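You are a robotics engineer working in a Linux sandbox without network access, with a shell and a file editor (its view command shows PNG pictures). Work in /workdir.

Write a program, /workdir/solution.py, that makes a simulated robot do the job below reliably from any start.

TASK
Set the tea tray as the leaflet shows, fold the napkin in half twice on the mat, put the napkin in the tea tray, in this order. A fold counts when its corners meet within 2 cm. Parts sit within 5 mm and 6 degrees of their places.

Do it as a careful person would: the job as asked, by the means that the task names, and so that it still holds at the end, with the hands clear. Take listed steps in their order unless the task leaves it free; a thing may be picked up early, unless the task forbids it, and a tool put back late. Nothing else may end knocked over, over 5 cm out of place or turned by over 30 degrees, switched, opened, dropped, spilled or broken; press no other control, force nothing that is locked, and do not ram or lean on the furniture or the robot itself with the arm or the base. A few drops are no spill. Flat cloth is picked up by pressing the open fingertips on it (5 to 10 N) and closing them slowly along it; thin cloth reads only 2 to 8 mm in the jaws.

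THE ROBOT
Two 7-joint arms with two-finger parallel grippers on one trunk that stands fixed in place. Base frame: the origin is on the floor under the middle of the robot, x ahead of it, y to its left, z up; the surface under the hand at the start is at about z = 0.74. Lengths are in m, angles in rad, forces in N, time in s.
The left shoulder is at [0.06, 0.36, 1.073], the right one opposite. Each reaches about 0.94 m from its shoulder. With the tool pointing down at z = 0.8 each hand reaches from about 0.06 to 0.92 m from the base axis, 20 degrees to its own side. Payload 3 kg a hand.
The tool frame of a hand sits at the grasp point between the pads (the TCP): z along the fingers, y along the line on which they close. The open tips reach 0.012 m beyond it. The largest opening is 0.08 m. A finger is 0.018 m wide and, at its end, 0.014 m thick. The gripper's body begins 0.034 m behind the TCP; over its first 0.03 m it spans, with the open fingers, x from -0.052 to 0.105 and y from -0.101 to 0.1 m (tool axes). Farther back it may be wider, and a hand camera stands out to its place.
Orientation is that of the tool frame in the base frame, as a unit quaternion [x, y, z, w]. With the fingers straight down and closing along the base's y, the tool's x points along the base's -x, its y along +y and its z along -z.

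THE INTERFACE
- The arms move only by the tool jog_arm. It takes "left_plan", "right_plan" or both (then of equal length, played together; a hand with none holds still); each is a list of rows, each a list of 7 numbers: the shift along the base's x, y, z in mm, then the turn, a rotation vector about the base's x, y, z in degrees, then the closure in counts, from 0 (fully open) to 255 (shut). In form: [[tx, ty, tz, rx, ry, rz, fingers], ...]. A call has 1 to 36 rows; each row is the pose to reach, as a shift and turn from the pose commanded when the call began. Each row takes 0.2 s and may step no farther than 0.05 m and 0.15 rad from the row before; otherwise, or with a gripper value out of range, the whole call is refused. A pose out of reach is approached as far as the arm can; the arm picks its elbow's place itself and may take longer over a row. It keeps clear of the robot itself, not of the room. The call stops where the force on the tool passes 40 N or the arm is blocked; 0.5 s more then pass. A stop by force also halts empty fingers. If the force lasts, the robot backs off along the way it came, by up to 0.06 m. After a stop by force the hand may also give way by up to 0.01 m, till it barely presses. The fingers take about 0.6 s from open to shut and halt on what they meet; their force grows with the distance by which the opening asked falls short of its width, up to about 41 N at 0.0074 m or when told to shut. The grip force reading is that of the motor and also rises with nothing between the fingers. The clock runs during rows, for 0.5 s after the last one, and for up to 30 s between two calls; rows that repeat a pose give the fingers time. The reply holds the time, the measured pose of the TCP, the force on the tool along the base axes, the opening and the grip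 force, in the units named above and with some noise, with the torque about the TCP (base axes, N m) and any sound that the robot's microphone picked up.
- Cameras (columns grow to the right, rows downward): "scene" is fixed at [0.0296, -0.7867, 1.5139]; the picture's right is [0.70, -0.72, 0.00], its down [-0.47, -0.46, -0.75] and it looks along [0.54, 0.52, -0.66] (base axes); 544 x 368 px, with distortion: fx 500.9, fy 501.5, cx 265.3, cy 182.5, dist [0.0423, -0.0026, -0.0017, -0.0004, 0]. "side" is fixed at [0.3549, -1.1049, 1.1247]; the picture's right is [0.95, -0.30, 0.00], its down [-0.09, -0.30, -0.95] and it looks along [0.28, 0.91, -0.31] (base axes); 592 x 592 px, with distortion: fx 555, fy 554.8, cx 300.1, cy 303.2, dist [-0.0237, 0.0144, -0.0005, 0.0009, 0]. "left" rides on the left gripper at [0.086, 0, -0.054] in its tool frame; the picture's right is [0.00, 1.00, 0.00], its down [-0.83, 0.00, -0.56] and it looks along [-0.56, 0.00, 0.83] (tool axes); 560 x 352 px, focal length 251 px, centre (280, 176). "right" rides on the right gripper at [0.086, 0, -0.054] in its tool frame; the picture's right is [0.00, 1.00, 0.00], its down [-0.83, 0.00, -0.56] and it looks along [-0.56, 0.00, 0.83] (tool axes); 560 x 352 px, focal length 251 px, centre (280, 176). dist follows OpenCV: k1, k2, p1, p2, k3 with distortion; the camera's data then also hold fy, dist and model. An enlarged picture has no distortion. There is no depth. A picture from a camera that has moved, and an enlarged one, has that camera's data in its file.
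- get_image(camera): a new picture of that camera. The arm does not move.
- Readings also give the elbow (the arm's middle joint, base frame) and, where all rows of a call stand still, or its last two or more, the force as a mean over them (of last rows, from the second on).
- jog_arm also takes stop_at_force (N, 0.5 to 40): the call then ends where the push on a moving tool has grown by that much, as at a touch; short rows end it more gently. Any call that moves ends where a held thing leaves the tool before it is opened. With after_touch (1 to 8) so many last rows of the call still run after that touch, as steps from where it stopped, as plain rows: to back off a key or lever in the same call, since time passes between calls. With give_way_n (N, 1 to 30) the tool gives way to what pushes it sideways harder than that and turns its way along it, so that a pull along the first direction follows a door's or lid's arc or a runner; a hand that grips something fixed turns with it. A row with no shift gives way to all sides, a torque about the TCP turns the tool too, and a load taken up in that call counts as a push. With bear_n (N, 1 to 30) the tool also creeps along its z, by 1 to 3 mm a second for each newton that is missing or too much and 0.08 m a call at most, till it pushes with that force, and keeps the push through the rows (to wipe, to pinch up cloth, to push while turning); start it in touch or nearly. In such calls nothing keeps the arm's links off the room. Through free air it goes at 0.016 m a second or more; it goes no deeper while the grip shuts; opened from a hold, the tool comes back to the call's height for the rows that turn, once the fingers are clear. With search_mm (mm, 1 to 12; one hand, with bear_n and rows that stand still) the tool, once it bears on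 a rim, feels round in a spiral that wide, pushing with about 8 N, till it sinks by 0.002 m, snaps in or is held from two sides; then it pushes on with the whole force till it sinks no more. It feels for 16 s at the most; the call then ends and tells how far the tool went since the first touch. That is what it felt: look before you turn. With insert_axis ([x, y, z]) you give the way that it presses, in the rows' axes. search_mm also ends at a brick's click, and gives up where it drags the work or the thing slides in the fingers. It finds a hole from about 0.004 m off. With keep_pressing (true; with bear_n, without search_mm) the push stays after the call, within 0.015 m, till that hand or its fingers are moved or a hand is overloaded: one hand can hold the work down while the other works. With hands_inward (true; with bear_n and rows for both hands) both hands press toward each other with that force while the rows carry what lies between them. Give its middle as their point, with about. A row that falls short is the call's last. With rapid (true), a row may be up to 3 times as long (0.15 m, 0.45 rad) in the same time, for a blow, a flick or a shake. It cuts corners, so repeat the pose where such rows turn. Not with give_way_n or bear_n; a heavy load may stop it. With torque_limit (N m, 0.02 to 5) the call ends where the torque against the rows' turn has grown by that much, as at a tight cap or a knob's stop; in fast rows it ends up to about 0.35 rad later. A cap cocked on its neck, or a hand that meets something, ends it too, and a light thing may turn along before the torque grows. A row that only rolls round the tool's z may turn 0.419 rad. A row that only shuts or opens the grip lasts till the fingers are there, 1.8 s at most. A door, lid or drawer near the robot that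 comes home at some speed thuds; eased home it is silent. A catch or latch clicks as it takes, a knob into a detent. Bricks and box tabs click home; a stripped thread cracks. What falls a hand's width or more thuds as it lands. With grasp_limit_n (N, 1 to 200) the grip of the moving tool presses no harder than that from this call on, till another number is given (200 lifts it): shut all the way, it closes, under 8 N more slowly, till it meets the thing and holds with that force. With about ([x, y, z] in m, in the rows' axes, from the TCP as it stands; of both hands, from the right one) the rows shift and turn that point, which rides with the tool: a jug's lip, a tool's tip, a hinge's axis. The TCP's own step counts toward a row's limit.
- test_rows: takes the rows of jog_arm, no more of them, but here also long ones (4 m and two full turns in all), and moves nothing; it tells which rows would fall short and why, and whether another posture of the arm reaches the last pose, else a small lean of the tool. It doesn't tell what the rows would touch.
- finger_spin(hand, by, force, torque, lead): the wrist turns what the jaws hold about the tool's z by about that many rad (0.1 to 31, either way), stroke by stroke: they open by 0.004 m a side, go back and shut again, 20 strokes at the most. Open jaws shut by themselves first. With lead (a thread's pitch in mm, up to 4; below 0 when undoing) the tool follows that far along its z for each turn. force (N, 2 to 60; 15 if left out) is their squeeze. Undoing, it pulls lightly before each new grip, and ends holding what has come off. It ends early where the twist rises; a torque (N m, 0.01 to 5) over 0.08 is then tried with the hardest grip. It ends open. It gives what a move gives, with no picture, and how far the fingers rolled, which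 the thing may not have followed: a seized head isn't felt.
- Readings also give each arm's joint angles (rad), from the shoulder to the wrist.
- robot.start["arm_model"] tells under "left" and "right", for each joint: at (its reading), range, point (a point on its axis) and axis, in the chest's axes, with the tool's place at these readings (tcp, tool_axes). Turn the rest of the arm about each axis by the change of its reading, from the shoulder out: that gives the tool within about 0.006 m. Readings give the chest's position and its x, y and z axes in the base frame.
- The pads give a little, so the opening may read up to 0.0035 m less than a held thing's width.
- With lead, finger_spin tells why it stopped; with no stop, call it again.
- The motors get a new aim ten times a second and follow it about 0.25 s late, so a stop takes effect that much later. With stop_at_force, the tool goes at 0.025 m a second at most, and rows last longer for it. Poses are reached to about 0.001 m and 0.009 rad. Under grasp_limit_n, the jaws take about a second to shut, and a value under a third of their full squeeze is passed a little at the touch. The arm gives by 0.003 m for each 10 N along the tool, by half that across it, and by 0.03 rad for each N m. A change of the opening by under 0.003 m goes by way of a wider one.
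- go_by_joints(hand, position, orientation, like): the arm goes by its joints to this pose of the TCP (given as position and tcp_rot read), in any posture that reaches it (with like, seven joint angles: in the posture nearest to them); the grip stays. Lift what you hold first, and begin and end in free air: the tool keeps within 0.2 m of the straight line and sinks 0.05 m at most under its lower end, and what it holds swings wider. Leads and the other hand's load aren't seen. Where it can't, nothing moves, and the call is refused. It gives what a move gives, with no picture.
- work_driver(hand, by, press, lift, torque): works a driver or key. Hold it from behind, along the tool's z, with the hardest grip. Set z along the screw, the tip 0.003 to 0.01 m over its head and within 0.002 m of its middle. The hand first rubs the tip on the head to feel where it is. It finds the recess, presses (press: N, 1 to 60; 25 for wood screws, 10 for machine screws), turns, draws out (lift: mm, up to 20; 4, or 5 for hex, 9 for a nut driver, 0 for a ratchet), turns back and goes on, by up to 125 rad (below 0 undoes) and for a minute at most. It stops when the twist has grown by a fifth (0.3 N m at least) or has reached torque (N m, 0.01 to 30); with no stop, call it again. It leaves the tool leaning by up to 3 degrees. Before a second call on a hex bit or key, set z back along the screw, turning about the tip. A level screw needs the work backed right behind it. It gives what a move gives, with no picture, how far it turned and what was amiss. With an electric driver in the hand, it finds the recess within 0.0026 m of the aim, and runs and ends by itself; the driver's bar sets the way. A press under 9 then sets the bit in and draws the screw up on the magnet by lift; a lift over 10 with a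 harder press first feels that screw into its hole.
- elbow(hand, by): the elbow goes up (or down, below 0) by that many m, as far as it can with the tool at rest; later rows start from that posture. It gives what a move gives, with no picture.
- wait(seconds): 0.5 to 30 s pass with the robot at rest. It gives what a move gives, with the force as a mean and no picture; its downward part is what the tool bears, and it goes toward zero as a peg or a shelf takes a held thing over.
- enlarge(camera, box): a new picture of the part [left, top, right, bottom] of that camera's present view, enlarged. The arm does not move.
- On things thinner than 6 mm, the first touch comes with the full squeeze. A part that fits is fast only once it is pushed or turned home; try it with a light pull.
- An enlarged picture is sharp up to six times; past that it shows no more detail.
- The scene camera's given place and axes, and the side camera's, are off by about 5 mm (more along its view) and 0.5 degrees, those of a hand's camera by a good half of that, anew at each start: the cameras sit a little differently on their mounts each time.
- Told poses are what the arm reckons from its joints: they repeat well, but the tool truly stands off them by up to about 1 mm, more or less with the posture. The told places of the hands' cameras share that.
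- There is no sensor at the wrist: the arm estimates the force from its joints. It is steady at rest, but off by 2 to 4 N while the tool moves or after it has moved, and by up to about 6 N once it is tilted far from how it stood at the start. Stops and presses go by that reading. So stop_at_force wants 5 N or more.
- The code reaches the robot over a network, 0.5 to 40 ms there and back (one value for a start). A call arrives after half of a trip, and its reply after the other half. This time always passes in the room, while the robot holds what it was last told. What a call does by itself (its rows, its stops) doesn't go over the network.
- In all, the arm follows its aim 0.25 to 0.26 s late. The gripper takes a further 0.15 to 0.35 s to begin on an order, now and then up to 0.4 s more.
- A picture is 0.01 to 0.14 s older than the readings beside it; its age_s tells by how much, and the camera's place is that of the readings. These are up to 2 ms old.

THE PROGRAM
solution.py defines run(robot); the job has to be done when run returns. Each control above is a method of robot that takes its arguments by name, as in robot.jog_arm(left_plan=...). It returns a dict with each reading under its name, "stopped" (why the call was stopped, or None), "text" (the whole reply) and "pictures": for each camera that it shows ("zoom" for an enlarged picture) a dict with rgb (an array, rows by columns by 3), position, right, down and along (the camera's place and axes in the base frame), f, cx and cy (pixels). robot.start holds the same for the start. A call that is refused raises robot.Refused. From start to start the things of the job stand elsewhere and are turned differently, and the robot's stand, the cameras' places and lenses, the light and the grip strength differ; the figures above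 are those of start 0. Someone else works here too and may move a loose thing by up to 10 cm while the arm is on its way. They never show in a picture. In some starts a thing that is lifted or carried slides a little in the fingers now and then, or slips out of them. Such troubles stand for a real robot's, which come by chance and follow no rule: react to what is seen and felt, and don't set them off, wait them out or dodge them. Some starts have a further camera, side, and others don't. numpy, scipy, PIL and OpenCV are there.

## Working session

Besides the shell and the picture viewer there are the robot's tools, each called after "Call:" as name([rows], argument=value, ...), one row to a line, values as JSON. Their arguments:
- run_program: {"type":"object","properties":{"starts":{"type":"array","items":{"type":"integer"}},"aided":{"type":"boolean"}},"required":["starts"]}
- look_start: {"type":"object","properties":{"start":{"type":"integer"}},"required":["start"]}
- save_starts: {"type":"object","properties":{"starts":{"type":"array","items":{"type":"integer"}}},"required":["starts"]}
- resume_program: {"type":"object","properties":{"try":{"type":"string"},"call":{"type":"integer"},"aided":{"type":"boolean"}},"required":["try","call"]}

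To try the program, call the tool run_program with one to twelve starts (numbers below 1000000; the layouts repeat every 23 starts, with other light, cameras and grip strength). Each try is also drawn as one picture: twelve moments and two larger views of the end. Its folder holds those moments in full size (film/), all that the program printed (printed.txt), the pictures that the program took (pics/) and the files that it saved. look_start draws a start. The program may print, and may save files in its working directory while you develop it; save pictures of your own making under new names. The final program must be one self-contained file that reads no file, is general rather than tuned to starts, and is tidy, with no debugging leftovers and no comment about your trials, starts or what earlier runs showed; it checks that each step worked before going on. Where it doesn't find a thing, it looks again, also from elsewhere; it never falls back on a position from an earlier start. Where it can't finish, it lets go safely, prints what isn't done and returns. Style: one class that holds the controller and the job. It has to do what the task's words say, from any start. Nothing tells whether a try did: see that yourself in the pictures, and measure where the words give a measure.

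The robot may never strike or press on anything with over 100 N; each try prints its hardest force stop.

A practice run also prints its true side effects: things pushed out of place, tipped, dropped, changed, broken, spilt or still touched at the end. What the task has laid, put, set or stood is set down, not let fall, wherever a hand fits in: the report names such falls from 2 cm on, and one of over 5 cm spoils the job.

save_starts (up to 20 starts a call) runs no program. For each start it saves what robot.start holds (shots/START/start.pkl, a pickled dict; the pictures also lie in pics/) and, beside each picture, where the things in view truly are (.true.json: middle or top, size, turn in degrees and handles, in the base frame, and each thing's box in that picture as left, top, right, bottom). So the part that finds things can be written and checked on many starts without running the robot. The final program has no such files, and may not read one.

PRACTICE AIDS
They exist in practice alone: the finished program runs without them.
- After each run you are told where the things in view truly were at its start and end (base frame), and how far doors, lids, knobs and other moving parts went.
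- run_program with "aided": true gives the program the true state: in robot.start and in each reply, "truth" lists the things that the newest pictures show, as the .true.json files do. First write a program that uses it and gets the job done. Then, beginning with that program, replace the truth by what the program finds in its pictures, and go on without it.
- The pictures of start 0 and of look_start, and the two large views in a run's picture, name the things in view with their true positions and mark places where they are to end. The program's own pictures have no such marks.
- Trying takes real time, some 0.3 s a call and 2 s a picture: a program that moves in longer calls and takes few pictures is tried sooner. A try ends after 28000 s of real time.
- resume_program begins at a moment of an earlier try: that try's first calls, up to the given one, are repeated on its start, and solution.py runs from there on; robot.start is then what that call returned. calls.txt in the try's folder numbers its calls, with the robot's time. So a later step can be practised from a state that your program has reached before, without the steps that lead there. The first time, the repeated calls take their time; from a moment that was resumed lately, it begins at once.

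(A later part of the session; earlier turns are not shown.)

```bash
cd /workdir/src; wc -l *; cat 1_head.py 2_motion.py
```

```text
   159 1_head.py
   246 2_motion.py
   127 3_see.py
   284 4_survey.py
   239 5_tins.py
   190 6_cloth_see.py
   211 7_cloth.py
   221 7_fold.py
   321 8_run.py
  1998 total
"""Sets the tea tray, folds the napkin in half twice on the mat and lays it in the tray.

A pose is [x, y, z, yaw, lean x, lean y, opening] in metres, degrees and millimetres. The yaw points
away from the hand's camera, the fingers close across it, and the lean is the way they point.
Colours are log ratios (red/green, blue/green, brightness) measured against the table's wood.
"""
import contextlib
import itertools

import cv2
import numpy as np
from scipy import ndimage, optimize, signal
from scipy.spatial.transform import Rotation

HANDS = ("left", "right")
SIDE = {"left": 1, "right": -1}
OTHER = {"left": "right", "right": "left"}
UP = np.array([0.0, 0.0, 1.0])
FELL_SHORT = "the arm fell short"

SHOULDER = {hand: np.array([0.06, 0.36 * SIDE[hand], 1.073]) for hand in HANDS}
UPPER_ARM, FOREARM, TOOL_LENGTH, WRIST_OFFSET = 0.3266, 0.3928, 0.207, 0.088
CAMERA_PLACE = np.array([0.086, 0.0, -0.054])
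CAMERA_AXES = np.array([[0, 1, 0], [-0.826, 0, -0.563], [-0.563, 0, 0.826]]).T
# Balls (x, y, z, radius) in tool axes that stand for one shut finger and for the rest of the hand.
FINGER_BALLS = np.array([[0, 0.007, 0.003, 0.010], [0, 0.014, -0.010, 0.012],
                         [0, 0.024, -0.022, 0.015], [0, 0.038, -0.038, 0.018]])
HAND_BALLS = np.array([[0, y, -0.066, 0.032] for y in (-0.07, -0.035, 0, 0.035, 0.07)]
                      + [[-0.03, 0, -0.056, 0.022], [0.082, 0, -0.059, 0.025], [0.05, 0, -0.075, 0.03],
                         [0, 0, -0.13, 0.06], [0, 0, -0.19, 0.055], [0, 0, -0.245, 0.05]])
FINGERS = 2 * len(FINGER_BALLS)

TABLE_Z, MAT_Z, TRAY_FLOOR_Z, POCKET_RIM_Z, TRAY_RIM_Z = 0.740, 0.743, 0.746, 0.760, 0.762
LEAFLET_TOP_Z, LEAFLET_DEPTH, LEAFLET_SLOPE = 1.005, 0.195, np.radians(29)
MAT_HALF, TRAY_HALF = np.array([0.185, 0.25]), np.array([0.15, 0.14])
COMPARTMENT, COMPARTMENT_HALF = np.array([-0.038, 0.0]), np.array([0.105, 0.133])
NAPKIN, PLAID, CLOTH_Z, CELL = 0.33, 0.033, 0.745, 0.0015
MAT_COLOUR, PAPER_COLOUR = np.array([-0.28, 0.38]), np.array([-0.12, 0.22])
# The parts in the leaflet's order: radius, height and the pocket's place in the tray.
PARTS = {"tea caddy": (0.0275, 0.073, (0.107, 0.0986)),
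         "sugar tin": (0.0255, 0.055, (0.107, 0.0335)),
         "milk powder tin": (0.0235, 0.051, (0.107, -0.0304)),
         "enamel cup": (0.0295, 0.062, (0.107, -0.0968))}
PART_COLOURS = dict(zip(PARTS, np.array([[-0.9, -0.1], [0.08, -1.4], [-0.12, 0.22], [1.1, 0.05]])))

# The ways to lift the napkin and lay it down, each in a frame whose x is the way that it is drawn.
# holds: y and yaw of the hands; way: their x and height; covers: the cloth's x range and half width;
# then: the next way, with its grips (x, y, yaw); depths: how far inside the edge the fingertips bear;
# sweep: the fingers close across the edge, toward the inner one; layers: how many each hand has to take.
PINCH_Z, TILTS = 0.758, (0, 11, 22, -12, -24, -32)
LAY = dict(opening=44, sweep=False, tilts=(TILTS, TILTS), flips=(0, 180), exact=True, press=False, leave=0.0, speed=0.08,
           force=7, layers=(1, 1), thick=0.0045, widen=-0.001, depths=None)
ROUGH = dict(LAY, opening=46, exact=False, speed=0.15, thick=0.02, widen=1.0)
LAYS = {
    "rope": dict(ROUGH, holds=((0, 180),), way=((-0.42, 1.18), (-0.33, 1.07), (-0.04, 0.79), (0, 0.77)),
                 covers=(-0.41, 0.05, 0.07), then=("triangle", (0, 0, 180), (-0.35, 0, 0))),
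    "triangle": dict(ROUGH, holds=((0.163, -90), (-0.163, 90)), way=((-0.27, 1.01), (-0.2, 0.94), (0, 0.77)),
                     covers=(-0.22, 0.01, 0.21), then=("sheet", (-0.22, 0, 0), (0, 0.163, -90))),
    "sheet": dict(ROUGH, holds=((0.112, -135), (-0.112, 135)), way=((-0.33, 1.07), (-0.215, 0.99), (0, 0.77)),
                  press=True, covers=(-0.28, 0.045, 0.165), then=("first", (-0.115, 0.143, -90), (-0.115, -0.143, 90))),
    "square": dict(ROUGH, holds=((0.117, -90), (-0.117, 90)), way=((-0.35, 1.08), (-0.235, 1.0), (0, 0.77)),
                   press=True, opening=40, widen=0.006, covers=(-0.3, 0.025, 0.165), speed=0.12,
                   then=("first", (-0.14, 0.143, -90), (-0.14, -0.143, 90))),
    "first": dict(LAY, holds=((0.142, -90), (-0.142, 90)), way=((-0.215, 0.95), (-0.19, 0.915), (-0.115, 0.86), (0, 0.765)),
                  widen=0.003, covers=(-0.16, 0.01, 0.165), then=("second", (0, 0, 180), (-0.153, 0, 0))),
    "second": dict(LAY, holds=((0.079, -90), (-0.079, 90)), way=((-0.22, 0.93), (-0.17, 0.89), (-0.045, 0.785), (0, 0.77)),
                   covers=(-0.16, 0.01, 0.085), then=("drag", (-0.024, 0.056, 135)), leave=0.012, speed=0.07, flips=(0,),
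                   tilts=((12, 4, -4, -12, 20), (16, 21, 11, 8)), depths=(0.008, 0.0045), layers=(1, 2), thick=0.006),
    "drag": dict(LAY, holds=((0, 90),), covers=(-0.15, 0, 0.06), opening=50, sweep=True, force=11, leave=0.036, speed=0.07, thick=0.008),
}
# A corner that is squeezed in the jaws keeps a crease, so the napkin is held this far in from it.
CORNER_DEPTH = 0.058
LEAST_WIDTH = {1: 0.0008, 2: 0.0024}
# The twice folded napkin is drawn by its closed corner: how far in it is held, the distance from there to the
# point about which it swings, and its outline about the grip.
DRAG_DEPTH, DRAG_PIVOT = 0.038, 0.125
DRAG_OUTLINE = np.array([[x, side * y, 0] for side in (-1, 1)
                         for x, y in ((0.033, 0), (-0.02, 0.058), (-0.079, 0.112), (-0.137, 0.058), (-0.195, 0))])


def vec(*values):
    return np.array(values, float)


def length(v):
    return np.linalg.norm(v, axis=-1)


def normed(v):
    return v / np.maximum(length(v), 1e-9)[..., None]


def unit(degrees):
    return np.stack([np.cos(np.radians(degrees)), np.sin(np.radians(degrees))], -1)


def heading(v):
    return np.degrees(np.arctan2(v[..., 1], v[..., 0]))


def wrap(value, centre=0.0, period=360.0):
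    return (value - centre + period / 2) % period - period / 2 + centre


def axes(degrees):
    """Rows: the direction at that angle and the one a quarter turn to its left."""
    return np.array([unit(degrees), unit(degrees + 90)])


def at_height(xy, z):
    xy = np.asarray(xy, float)
    return np.concatenate([xy[..., :2], np.broadcast_to(z, xy.shape[:-1])[..., None]], -1)


def pose(xy, z, yaw=0.0, lean=(0.0, 0.0), opening=80.0):
    """One pose, or an array of them where the arguments are arrays."""
    xy, lean = np.asarray(xy, float), np.asarray(lean, float)
    return np.stack(np.broadcast_arrays(xy[..., 0], xy[..., 1], z, yaw, lean[..., 0], lean[..., 1], opening), -1)


def shifted(poses, xy=(0.0, 0.0), z=0.0, opening=None):
    if opening is None:
        return poses + pose(xy, z, opening=0.0)
    return poses * (np.arange(7) < 6) + pose(xy, z, opening=opening)


def placed(frames, local):
    """Places (x, y, yaw) that are given in the frames (x, y, yaw), in the base frame."""
    frames, local = np.asarray(frames, float), np.asarray(local, float)
    xy = frames[..., :2] + local[..., :1] * unit(frames[..., 2]) + local[..., 1:2] * unit(frames[..., 2] + 90)
    return at_height(xy, frames[..., 2] + local[..., 2])


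def pick_along(values, index):
    """From the last axis but one of the values, the entries that the index names."""
    return np.take_along_axis(values, index[..., None, None], -2)[..., 0, :]


def grid(*ranges):
    """Every combination of the given values, as one flat array for each of them."""
    return [g.ravel() for g in np.meshgrid(*ranges, indexing="ij")]


class TeaTrayJob:
    """The controller of both arms and their cameras, and the job that they do."""

    def __init__(self, robot):
        self.robot = robot
        self.now = dict(robot.start)
        self.aim = {hand: pose((0, 0), 0) for hand in HANDS}
        self.load = {hand: None for hand in HANDS}
        self.mount = {hand: np.zeros(6) for hand in HANDS}
        self.wood = {}
        self.table = self.mat = self.mat_half = self.leaflet = self.tray = self.wall = self.tray_hand = None
        self.parts, self.best_sites, self.misses = {}, {}, []
        self.napkin, self.left_at = np.zeros((0, 2)), np.zeros(2)
        for hand in HANDS:
            self.aim[hand] = self.measured(hand)

    # ---------------------------------------------------------------- moving

    def call(self, control, **arguments):
        reply = getattr(self.robot, control)(**arguments)
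        self.now.update(reply)
        return reply

    @staticmethod
    def tilt(poses):
        return Rotation.from_rotvec(np.stack([poses[..., 5], -poses[..., 4], 0 * poses[..., 4]], -1), degrees=True)

    def turn(self, poses):
        spin = Rotation.from_rotvec(poses[..., 3, None] * UP, degrees=True)
        return self.tilt(poses) * spin * Rotation.from_quat([0, 1, 0, 0])

    def measured(self, hand):
        x, _, z = Rotation.from_quat(self.now[hand + "_tcp_rot"]).as_matrix().T
        place = self.now[hand + "_position"]
        result = pose(place, place[2], 0, normed(z[:2]) * np.degrees(np.arccos(min(1, -z[2]))), self.aim[hand][6])
        result[3] = wrap(heading(-self.tilt(result).inv().apply(x)), self.aim[hand][3])
        return result

    def width(self, hand):
        return self.now[hand + "_gripper_width"]

    @staticmethod
    def rows(start, ways, speed, spin=36.0):
        """Cuts the ways of the hands into rows of 0.2 s; all hands pass their n-th pose together."""
        keys = {hand: np.array([start[hand], *way]) for hand, way in ways.items()}
        steps = np.diff(list(keys.values()), axis=1)
        lasts = np.maximum(length(steps[..., :3]) / speed, length(steps[..., 3:6]) / spin).max(0)
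        times = np.r_[0, np.cumsum(np.maximum(lasts, 0.1))]
        count = int(np.ceil(times[-1] / 0.2))
        moments = np.arange(1, count + 1) / count * times[-1]
        return {hand: np.array([np.interp(moments, times, column) for column in key.T]).T for hand, key in keys.items()}

    def play(self, rows, **options):
        """Plays rows of poses; returns why they were stopped, or None."""
        count = len(next(iter(rows.values())))
        for first in range(0, count, 36):
            plans = {}
            for hand, poses in rows.items():
                poses = poses[first:first + 36]
                step = poses[0] - self.measured(hand)
                if length(step[:3]) > 0.049 or length(step[3:6]) > 8.4:
                    self.aim.update({hand: self.measured(hand) for hand in rows})
                    return FELL_SHORT
                turns = self.turn(poses) * Rotation.from_quat(self.now[hand + "_tcp_rot"]).inv()
                plans[hand + "_plan"] = np.c_[1000 * (poses[:, :3] - self.now[hand + "_position"]),
                                              turns.as_rotvec(degrees=True),
                                              np.round(255 * (1 - np.clip(poses[:, 6], 0, 80) / 80))].tolist()
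                self.aim[hand] = poses[-1].copy()
            stopped = self.call("jog_arm", **plans, **options)["stopped"]
            for hand in rows:
                actual = self.measured(hand)
                miss = actual - self.aim[hand]
                if stopped or "bear_n" in options or length(miss[:3]) > 0.004 or length(miss[3:6]) > 1.2:
                    self.aim[hand] = actual
                if "bear_n" not in options and (length(miss[:3]) > 0.015 or length(miss[3:6]) > 6):
                    stopped = stopped or FELL_SHORT
            if stopped:
                return stopped
        return None

    def move(self, ways, speed=0.21, **options):
        return self.play(self.rows(self.aim, ways, speed), **options)

    def set_fingers(self, openings, **options):
        self.play({hand: np.array([shifted(self.measured(hand), opening=opening)] * 2)
                   for hand, opening in openings.items()}, **options)

    def touch(self, hand, lowest, force=6.0):
        """Lowers the hand till it meets something; tells whether it did."""
        goal = shifted(self.aim[hand], z=lowest - self.aim[hand][2])
        return bool(self.move({hand: [goal]}, 0.018, stop_at_force=force))

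    def rise(self, hands, by=0.08):
        self.move({hand: [self.within_reach(hand, shifted(self.aim[hand], z=by))] for hand in hands}, 0.12)

    # ---------------------------------------------------------------- keeping clear

    def arm(self, hand, poses):
        """The arm at each of the poses: centres and radii of its balls, and how far its joints are from their ends."""
        shape, poses = poses.shape[:-1], poses.reshape(-1, 7)
        tool = self.turn(poses).as_matrix()
        local = np.tile(np.r_[FINGER_BALLS, FINGER_BALLS, HAND_BALLS], (len(poses), 1, 1))
        local[:, :FINGERS, 1] += np.maximum(poses[:, 6:] / 2000, PARTS[self.load[hand]][0] if self.load[hand] else 0)
        local[:, :FINGERS // 2, 1] *= -1
        centres = poses[:, None, :3] + local[..., :3] @ tool.transpose(0, 2, 1)

        along = tool[:, :, 2]
        flange = poses[:, :3] - TOOL_LENGTH * along
        forearm = normed((flange - SHOULDER[hand]) * [1, 1, 0])
        for _ in range(3):
            outward = normed(forearm - along * (forearm * along).sum(1, keepdims=True))
            wrist = flange - WRIST_OFFSET * outward
            span = wrist - SHOULDER[hand]
            reach, level = length(span), normed(span * [1, 1, 0])
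            opened = np.clip((UPPER_ARM ** 2 + reach ** 2 - FOREARM ** 2) / (2 * UPPER_ARM * reach), -1, 1)
            raised = (np.arcsin(span[:, 2] / reach) + np.arccos(opened))[:, None]
            elbow = SHOULDER[hand] + UPPER_ARM * (level * np.cos(raised) + UP * np.sin(raised))
            slope = np.arctan2((wrist - elbow)[:, 2], ((wrist - elbow) * level).sum(1)) - np.radians(12.1)
            forearm = level * np.cos(slope)[:, None] + UP * np.sin(slope)[:, None]
        across, swing = np.cross(UP, level), np.maximum(0.088, 0.056 - 0.55 * UPPER_ARM * np.cos(raised))
        links = [elbow + share * (wrist - elbow) + side * half * across for side in (-1, 1)
                 for share, half in ((0, swing), (0.33, 0.06), (0.66, 0.035), (1, 0.035))]
        links += [(elbow + SHOULDER[hand]) / 2] + [elbow - 0.02 * UP + side * 0.05 * across for side in (-1, 1)]

        twist = SIDE[hand] * (poses[:, 3] - heading(self.tilt(poses).inv().apply(outward)))
        bend = np.degrees(np.arccos(np.clip((forearm * along).sum(1), -1, 1)))
        inward = np.degrees(slope - np.arctan2(along[:, 2], (along * level).sum(1)))
        angles = np.minimum.reduce([twist + 203, 113 - twist, bend - 9, inward + 3])
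        joints = np.minimum.reduce([0.712 - reach, reach - 0.215, 0.002 * angles])
        radii = np.r_[local[0, :, 3], np.full(len(links), 0.062)]
        return np.concatenate([centres, np.stack(links, 1)], 1).reshape(*shape, -1, 3), radii, joints.reshape(shape)

    @staticmethod
    def outside(*distances):
        """Distance from a body, given the distances beyond its faces, which meet at right angles."""
        distances = np.array(np.broadcast_arrays(*distances))
        return np.sqrt((np.maximum(distances, 0) ** 2).sum(0)) + np.minimum(distances.max(0), 0)

    def room(self, points, skip=()):
        """Distance of the points from the wall, the leaflet, the tray and the parts."""
        gaps = [np.full(points.shape[:-1], 1.0)]
        if self.wall is not None:
            gaps.append(abs(self.wall) - np.sign(self.wall) * points[..., 1])
        if self.leaflet is not None:
            front, side = np.moveaxis((points[..., :2] - self.leaflet[:2]) @ axes(self.leaflet[2]).T, -1, 0)
            face = front * np.cos(LEAFLET_SLOPE) + (points[..., 2] - TABLE_Z) * np.sin(LEAFLET_SLOPE)
            section = np.maximum.reduce([face, -front - LEAFLET_DEPTH, points[..., 2] - LEAFLET_TOP_Z])
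            gaps.append(self.outside(section, abs(side) - self.leaflet[3]) - 0.004)
        if self.tray is not None and "tray" not in skip:
            local = (points[..., :2] - self.tray[:2]) @ axes(self.tray[2]).T
            beyond, hollow = abs(local) - TRAY_HALF, (COMPARTMENT_HALF - abs(local - COMPARTMENT)).min(-1)
            gaps.append(np.maximum(self.outside(beyond[..., 0], beyond[..., 1], points[..., 2] - TRAY_RIM_Z), hollow))
        for name, foot in self.parts.items():
            if name not in skip and name not in self.load.values():
                radius, height, _ = PARTS[name]
                gaps.append(self.outside(length(points[..., :2] - foot[:2]) - radius, points[..., 2] - foot[2] - height))
        return np.min(gaps, 0)

    @staticmethod
    def between(*arms):
        """The least distance between two arms."""
        (a, b), radii = (arm[0].astype(np.float32) for arm in arms), arms[0][1]
        radii = (radii + np.interp(radii, (0.032, 0.05, 0.06, 0.062), (0, 0.015, 0.015, 0.025))).astype(np.float32)
        squares = (a * a).sum(-1)[..., None] + (b * b).sum(-1)[..., None, :] - 2 * a @ np.swapaxes(b, -1, -2)
        return (np.sqrt(np.maximum(squares, 0)) - (radii[:, None] + radii)).min((-1, -2))

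    def slack(self, poses, skip=(), apart=0.0):
        """For poses of one hand or of both, the least room that is left, in metres; below zero they can't be taken."""
        arms = [self.arm(hand, own) for hand, own in poses.items()]
        gaps = [self.between(*arms) - apart] if len(arms) == 2 else []
        for centres, radii, joints in arms:
            floor = (centres[..., FINGERS:, 2] - radii[FINGERS:]).min(-1) - MAT_Z
            gaps += [joints, floor + 0.008, (self.room(centres, skip) - radii).min(-1)]
        return np.min(np.broadcast_arrays(*gaps), 0)

    def within_reach(self, hand, wanted):
        """The pose, moved toward the shoulder or away from it as far as the arm needs."""
        inward = normed(SHOULDER[hand][:2] - wanted[:2])
        steps = np.linspace(-0.12, 0.12, 25)
        options = shifted(wanted, steps[:, None] * inward)
        return options[np.argmax(np.minimum(self.arm(hand, options)[2], 0.008) - 0.1 * abs(steps))]

    def rest(self, hand):
        """Where an idle hand waits; near the wall it is farther ahead, since the drawn-back elbow swings out."""
        ahead = np.interp(self.wall * SIDE[hand], (0.55, 0.64), (0.55, 0.47)) if self.wall * SIDE[hand] > 0 else 0.47
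        return pose((ahead, 0.33 * SIDE[hand]), 1.12, -45 * SIDE[hand], opening=self.aim[hand][6])

    def aside(self, hand, poses):
        """A waiting place that keeps the hand out of the way while the other takes these poses."""
        x, y, z = grid((0, -0.1, 0.1), vec(0, 0.1, 0.2) * SIDE[hand], (0, 0.08))
        options = shifted(self.rest(hand), np.c_[x, y], z)
        room = self.between(self.arm(hand, options[:, None]), self.arm(OTHER[hand], poses)).min(1)
        worth = np.minimum(room, 0.06) + 2 * np.minimum(self.slack({hand: options}), 0.03) - 0.04 * length(np.c_[x, y, z])
        return options[np.argmax(worth)]

    def separate(self):
        """Moves arms that stand in each other's way apart, a step at a time."""
        x, y, z = grid(*[(0, -0.03, 0.03)] * 3)
        for hand in HANDS * 4:
            options = shifted(self.aim[hand], np.c_[x, y], np.maximum(z, min(0.9 - self.aim[hand][2], 0)))
            room = self.between(self.arm(hand, options), self.arm(OTHER[hand], self.aim[OTHER[hand]]))
            if room[0] > 0.03:
                return
            self.move({hand: [options[np.argmax(room + 2 * np.minimum(self.slack({hand: options}), 0.005))]]}, 0.08)

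    def route(self, goals, low):
        """The quickest clear way to the goals that goes sideways no lower than `low`, as stages of ways; or None."""
        def arch(hand, height, by_rest):
            start, goal = self.aim[hand], goals[hand]
            if length(goal[:2] - start[:2]) < 0.015 and abs(goal[3] - start[3]) < 10 and height == low:
                return [start, (start + goal) / 2, goal, goal]
            ends = [self.within_reach(hand, shifted(end, z=height - end[2])) if end[2] < height else end
                    for end in (start, goal)]
            middle = self.rest(hand) if by_rest else self.within_reach(hand, (ends[0] + ends[1]) / 2)
            return [ends[0], middle, ends[1], goal]

        orders = [[list(goals)]] + ([[[hand], [OTHER[hand]]] for hand in HANDS] if len(goals) == 2 else [])
        ends = {hand: np.array([self.aim[hand], goals.get(hand, self.aim[hand])]) for hand in HANDS}
        wanted = min(0.02, self.slack(ends).min() - 0.002)
        options = []
        for by_rest, height, order in itertools.product((False, True), (low, 0.92, 1.0, 1.07, 1.15), orders):
            place, least, count = dict(self.aim), 1.0, 0
            stages = [{hand: arch(hand, max(height, low), by_rest) for hand in group} for group in order]
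            for ways in stages:
                rows = self.rows(place, ways, 0.1, 25)
                least = min(least, self.slack({**place, **rows}).min())
                count += len(next(iter(rows.values())))
                place.update({hand: way[-1] for hand, way in ways.items()})
            options.append((count + 6000 * max(0, wanted - least), least, stages))
            if least >= wanted:
                break
        _, least, stages = min(options, key=lambda option: option[0])
        return stages if least > min(wanted, 0) - 0.006 else None

    def travel(self, goals, speed=0.21, low=0.85):
        """Takes the hands to their goals; an idle hand that is in the way steps aside. Tells whether they got there."""
        for _ in range(3):
            stages = self.route(goals, low)
            stopped = next(filter(None, (self.move(ways, speed) for ways in stages)), None) if stages else FELL_SHORT
            if not stopped:
                for hand in goals:
                    self.untwist(hand)
                return True
            self.separate()
            if "force" in stopped or "blocked" in stopped:
                break
            for hand in set(HANDS) - set(goals):
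                goals = {**goals, hand: self.aside(hand, np.array([self.aim[OTHER[hand]], goals[OTHER[hand]]]))}
        return False

    def untwist(self, hand):
        """Brings the elbow back up where the first and third joints have wound apart; a raised and empty arm goes by its joints."""
        joints, place = vec(*self.now[hand + "_joint angles"]), self.aim[hand]
        if abs(joints[2]) > 0.4 and place[2] > 1.0 and (place[6] > 0 or self.width(hand) < 0.0006):
            like = joints * [0, 1, 0, 1, 0, 1, 1]
            like[0] = -SIDE[hand] * np.radians(heading(place[:3] - TOOL_LENGTH * self.turn(place).apply(UP) - SHOULDER[hand]))
            with contextlib.suppress(self.robot.Refused):
                self.call("go_by_joints", hand=hand, position=self.now[hand + "_position"],
                          orientation=self.now[hand + "_tcp_rot"], like=like.tolist())
        if abs(self.now[hand + "_joint angles"][2]) > 0.8:
            with contextlib.suppress(self.robot.Refused):
                self.call("elbow", hand=hand, by=0.1)
```

```bash
cd /workdir/src; cat 7_fold.py
```

```text
    # ---------------------------------------------------------------- handling the napkin

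    def lay(self, name, cloth, choices):
        return self.carry_out(name, cloth, self.plan_lay(name, choices))

    def carry_out(self, name, cloth, plan):
        """Pinches the napkin as planned, lifts it and lays it down.

        Returns None if that is out of reach; else the plan, in which "done" tells whether it was carried out.
        """
        if not plan:
            return None
        lay, ways = LAYS[name], plan["ways"]
        above = {hand: self.within_reach(hand, shifted(way[0], z=0.095)) for hand, way in ways.items()}
        if not self.travel({**above, **plan["idle"]}, low=0.86):
            return None
        grips = {hand: self.aim_grip(lay, hold, hand, way[0], plan["grips"][hold, 2], cloth)
                 for hold, (hand, way) in enumerate(ways.items())}
        if None in grips.values():
            return plan
        if self.pinch(grips, lay["force"]):
            rows = self.rows(self.aim, {hand: way[1:] for hand, way in ways.items()}, lay["speed"])
            if lay["exact"] and len(ways) == 2:
                planned, actual = (length(a[:2] - b[:2]) for a, b in ([way[0] for way in ways.values()], self.aim.values()))
                rows = self.narrowed(rows, np.minimum(np.arange(len(rows["left"])) / 8, 1) * (planned - actual) / 2)
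            plan["done"] = self.draw(rows, name != "drag")
        if plan["done"]:
            self.napkin, self.left_at, self.misses = self.footprint(name, plan["site"]), plan["site"][:2], []
        self.let_go(list(ways), plan["done"] * lay["leave"] * unit(plan["site"][2]), lay["press"])
        return plan

    def aim_grip(self, lay, hold, hand, down, yaw, cloth):
        """Corrects a planned pinch by a close look; returns how it is to be made, or None if the napkin has been moved."""
        near = self.flatten(self.picture(hand), down[:2], 0.2)
        offset = self.offset(cloth, near, down[:2], lay["exact"])
        if offset is None:
            return None
        down, inward = shifted(down, offset), yaw + 90 * lay["sweep"]
        if lay["depths"]:
            depth = lay["depths"][hold] - self.bearing(down[4:6] @ unit(inward))
            down[:2] = self.border(near, down[:2] + 0.02 * unit(inward), inward + 180) + depth * unit(inward)
        sweep = lay["sweep"] * lay["opening"] / 2000 * unit(inward)
        down = shifted(down, -sweep)
        pads = placed(down[[0, 1, 3]], [(0, side * (0.005 + lay["opening"] / 2000), 0) for side in (-1, 1)])
        bare = not lay["exact"] and not (self.read(near, pads[None, :, :2])[..., 0] > 0.5).any()
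        by_rim = self.room(at_height(down, TRAY_FLOOR_Z + 0.005)) < 0.04
        return dict(down=down, sweep=sweep, bare=bare, layers=lay["layers"][hold], thick=min(lay["thick"], 0.009 if by_rim else 1))

    @staticmethod
    def narrowed(rows, by):
        """The rows of both hands, each hand brought that much nearer to the other."""
        inward = normed(rows["right"][:, :2] - rows["left"][:, :2]) * np.reshape(by, (-1, 1))
        return {hand: shifted(own, SIDE[hand] * inward) for hand, own in rows.items()}

    def draw(self, rows, back):
        """Carries the cloth along the rows; tells whether it got to the end.

        It goes on after a slide, and with the hands nearer together if the cloth is taut; after a bump or a loss it may go back.
        """
        reached = 0
        for _ in range(6):
            stopped = self.play({hand: own[reached:] for hand, own in rows.items()})
            holding = min(map(self.width, rows)) > 0.0006
            if not stopped:
                return holding
            reached += np.argmin(sum(length(own[reached:, :3] - self.aim[hand][:3]) for hand, own in rows.items()))
            across = normed(self.aim["right"][:3] - self.aim["left"][:3])
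            taut = len(rows) == 2 and min(SIDE[hand] * across @ self.now[hand + "_force"] for hand in rows) > 4
            if taut:
                rows = self.narrowed(rows, 0.018)
            self.move({hand: [own[reached]] for hand, own in rows.items()}, 0.1)
            if not holding or not (taut or "left the tool" in stopped):
                break
        if back:
            self.play({hand: own[reached::-1] for hand, own in rows.items()})
        return False

    def offset(self, cloth, near, at, exact):
        """How far from `at` a close view shows that spot, by the plaid or else by the outline; None if the napkin has been moved."""
        steps = np.arange(-0.045, 0.046, 0.003)
        offsets = np.stack(grid(steps, steps), -1)
        shows, red = np.nan_to_num(self.read(cloth, at + offsets[None])[0]).T
        score, place = self.fit_patch(near, vec(*at, 0), offsets, red, shows, ((0.006, 2), (0.0012, 0.5)))
        if score > 0.55:
            return place[:2] - at
        shifts = offsets[length(offsets) < 0.016]
        misfits = np.nanmean(abs(self.read(near, at + shifts[:, None] + offsets)[..., 0] - shows), 1) + 2 * length(shifts)
        return shifts[misfits.argmin()] if misfits.min() < (0.13 if exact else 0.33) else None

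    @staticmethod
    def bearing(tilt):
        """How far ahead of the TCP fingertips that lean by that many degrees bear on the mat."""
        return 0.012 * np.sin(np.radians(tilt)) - 0.009 * np.clip(tilt / 7, -1, 1)

    def skimming(self, poses, gap):
        """The poses at the height where the fingertips pass that far above the mat."""
        along, across = (np.radians(abs((poses[..., 4:6] * unit(poses[..., 3] + turn)).sum(-1))) for turn in (0, 90))
        tips = 0.012 * np.cos(np.hypot(along, across)) + 0.009 * np.sin(along) + (0.014 + poses[..., 6] / 2000) * np.sin(across)
        return shifted(poses, z=MAT_Z + tips + gap - poses[..., 2])

    def pinch(self, grips, force):
        """Presses the open fingers on the cloth, closes them along it and lifts a little; tells whether all grips are sound.

        Hands whose pads stand astride a narrow end, on the bare mat, close just above it.
        """
        shares = np.r_[0, np.linspace(0, 1, 8), 1, 1, 1]
        for attempt in range(3):
            downs = {hand: shifted(grip["down"], opening=grip["down"][6] + 4 * attempt) for hand, grip in grips.items()}
            self.move({hand: [self.skimming(down, gap) for gap in (0.05, 0.012)[min(attempt, 1):]] for hand, down in downs.items()}, 0.1)
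            for hand, down in downs.items():
                self.touch(hand, self.skimming(down, 0.0015 - 0.0004 * attempt if grips[hand]["bare"] else -0.003)[2], 5)
            rows = {hand: shifted(self.aim[hand], shares[:, None] * grips[hand]["sweep"], opening=(1 - shares) * down[6])
                    for hand, down in downs.items()}
            pressing = {hand: own for hand, own in rows.items() if not grips[hand]["bare"]}
            if pressing and not self.play(pressing, grasp_limit_n=200, bear_n=max(force, 7 + 1.5 * attempt), insert_axis=[0, 0, -1]):
                rows = {hand: own for hand, own in rows.items() if hand not in pressing}
            for hand, own in rows.items():
                own[:, 2] = max(self.aim[hand][2], self.skimming(own[0], 0.0007)[2])
                own[:, 6] = np.minimum(own[:, 6], 1000 * self.width(hand))
            if rows:
                self.play(rows, grasp_limit_n=200)
            self.play({hand: shifted(self.aim[hand], z=vec(1, 1, 1, 1, 2, 3, 4) * 0.0035) for hand in grips})
            for hand, grip in grips.items():
                if LEAST_WIDTH[1] < self.width(hand) < LEAST_WIDTH[grip["layers"]]:
                    self.regrip(hand)
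            grips = {hand: grip for hand, grip in grips.items() if not LEAST_WIDTH[grip["layers"]] < self.width(hand) < grip["thick"]}
            if not grips:
                return True
            self.move({hand: [self.skimming(self.aim[hand], 0.002)] for hand in grips}, 0.05)
            self.play({hand: shifted(self.aim[hand], opening=shares * downs[hand][6]) for hand in grips})
        self.misses += [grip["down"][:2] for grip in grips.values()]
        return False

    def regrip(self, hand):
        """Lets go of a pleat in the lower layer and takes it again farther in, where the upper layer lies over it."""
        inward = unit(self.aim[hand][3])
        self.move({hand: [shifted(self.aim[hand], z=-0.011)]}, 0.05)
        self.play({hand: shifted(self.aim[hand], opening=vec(14, 14))})
        up = shifted(self.aim[hand], z=0.022)
        over = pose(up[:2] + 0.009 * inward, up[2], up[3], 8 * inward, 30)
        self.move({hand: [up, over]}, 0.1)
        self.touch(hand, self.skimming(over, 0.003)[2], 5)
        self.play({hand: shifted(self.aim[hand], opening=vec(22, 14, 6, 0, 0))}, grasp_limit_n=200)
        self.move({hand: [shifted(self.aim[hand], z=0.011)]}, 0.03)

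    def let_go(self, hands, shift, press):
        """Opens the hands, if asked to with the tips on the cloth so that they spread its pleat, and takes them up.

        A long shift follows the opening, so that the rear finger lays the pinched end flat.
        """
        shares = np.r_[np.linspace(0, 1, 6), 1]
        slides = shares if length(shift) < 0.03 else np.r_[0 * shares, shares[1:]]
        openings = 46 * np.pad(shares, (0, len(slides) - len(shares)), "edge")
        rows = {hand: shifted(self.aim[hand], slides[:, None] * shift, opening=openings) for hand in hands}
        if press:
            rows = {hand: self.skimming(own, 0.002) for hand, own in rows.items()}
            self.move({hand: [own[0]] for hand, own in rows.items()}, 0.03)
        if self.play(rows):
            self.set_fingers(dict.fromkeys(hands, 46))
        self.rise(hands, 0.09)

    def shed(self):
        """Where the napkin hangs from a finger, lays it out, holds it down with the other hand and draws the finger off."""
        for hand in HANDS:
            picture, other = self.picture(hand), OTHER[hand]
            below = self.plane(self.aim[hand], (0.03, 0.08), 0.005, self.aim[hand][2] - 0.12, self.aim[hand][3])
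            reddish = (picture["colour"][..., :2] > (0.25, 0.08)).all(-1)
            if self.aim[hand][2] < 1.0 or np.nan_to_num(self.sample(picture, reddish, below)).mean() < 0.06:
                continue
            middle = self.footprint("rope", self.sites("rope")[0][0]).mean(0)
            down = {side: self.within_reach(side, pose(middle + (0, 0.11 * SIDE[side]), 0.79, -90 * SIDE[side], opening=0)) for side in HANDS}
            self.travel({hand: shifted(down[hand], (0, -0.2 * SIDE[hand]), 0.3, 80), other: self.rest(other)})
            self.move({hand: [shifted(down[hand], opening=80)]})
            if self.travel({other: down[other]}):
                self.touch(other, MAT_Z, 12)
                self.move({hand: [shifted(self.aim[hand], (0, 0.06 * SIDE[hand]), 0.16)]}, 0.06, stop_at_force=15)
            self.rise(HANDS)
            self.napkin = middle + 0.15 * unit(np.arange(0, 360, 30))

    def stroke(self, lines):
        """Slides shut fingertips over the cloth along one line of points or two at once; tells whether they reach.

        They bear on it between the last two points. Between any before those they skim it, which lays a standing flap over.
        """
        lines = np.array(lines)
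        if not ((self.table[0] + 0.025 < lines) & (lines < self.table[1] - 0.025)).all():
            return False
        yaw, tilt = grid(np.arange(0, 360, 15), (0, 11, 22, 32, -12, -24, -34, -44))
        options = []
        for hands in itertools.permutations(HANDS, len(lines)):
            ways, costs = {hand: self.rest(hand) for hand in HANDS}, np.zeros((1, 1))
            for hand, line in zip(hands, lines):
                yaws = self.handy(hand, line[0], yaw)
                places = np.r_[line[:1], line][:, None] - self.bearing(tilt)[:, None] * unit(yaws)
                poses = pose(places, PINCH_Z, yaws, tilt[:, None] * unit(yaws), 0)
                poses[0, :, 2] += 0.06
                arm = line[-2] - SHOULDER[hand][:2]
                jam = 0.33 * normed(line[-1] - line[-2]) @ arm / (arm @ arm)
                own = (self.crowding(self.slack({hand: poses}).min(0)) + 0.0002 * tilt ** 2 + 1.5 * max(jam - 0.5, 0)
                       + 0.0005 * abs(yaws - self.rest(hand)[3]) - 0.2 * SIDE[hand] * line[0, 1])
                best = np.expand_dims(np.argsort(own)[:20], HANDS.index(OTHER[hand]))
                ways[hand], costs = poses[:, best], costs + own[best]
            costs = costs + self.crowding(self.slack(ways, apart=0.04 * (len(lines) == 1)).min(0))
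            ways = dict(zip(HANDS, np.broadcast_arrays(*ways.values())))
            best = np.unravel_index(costs.argmin(), costs.shape)
            options.append((costs[best], {hand: ways[hand][(slice(None), *best)] for hand in hands}))
        cost, ways = min(options, key=lambda option: option[0])
        if cost > 1.2 or not self.travel({hand: ways[hand][0] if hand in ways else self.rest(hand) for hand in HANDS}):
            return False
        self.move({hand: [self.skimming(way[1], 0.009)] for hand, way in ways.items()}, 0.1)
        if lines.shape[1] > 2:
            self.move({hand: [*self.skimming(way[1:-2], 0.0035), self.skimming(way[-3], 0.0005)] for hand, way in ways.items()}, 0.05)
            self.move({hand: self.skimming(way[-3:-1], 0.013) for hand, way in ways.items()}, 0.1)
        for hand, way in ways.items():
            self.touch(hand, self.skimming(way[-2], -0.005)[2], 5)
        self.move({hand: [shifted(self.aim[hand], (way[-1] - way[-2])[:2])] for hand, way in ways.items()}, 0.04,
                  bear_n=5, insert_axis=[0, 0, -1])
        self.rise(list(ways), 0.06)
        return True
```

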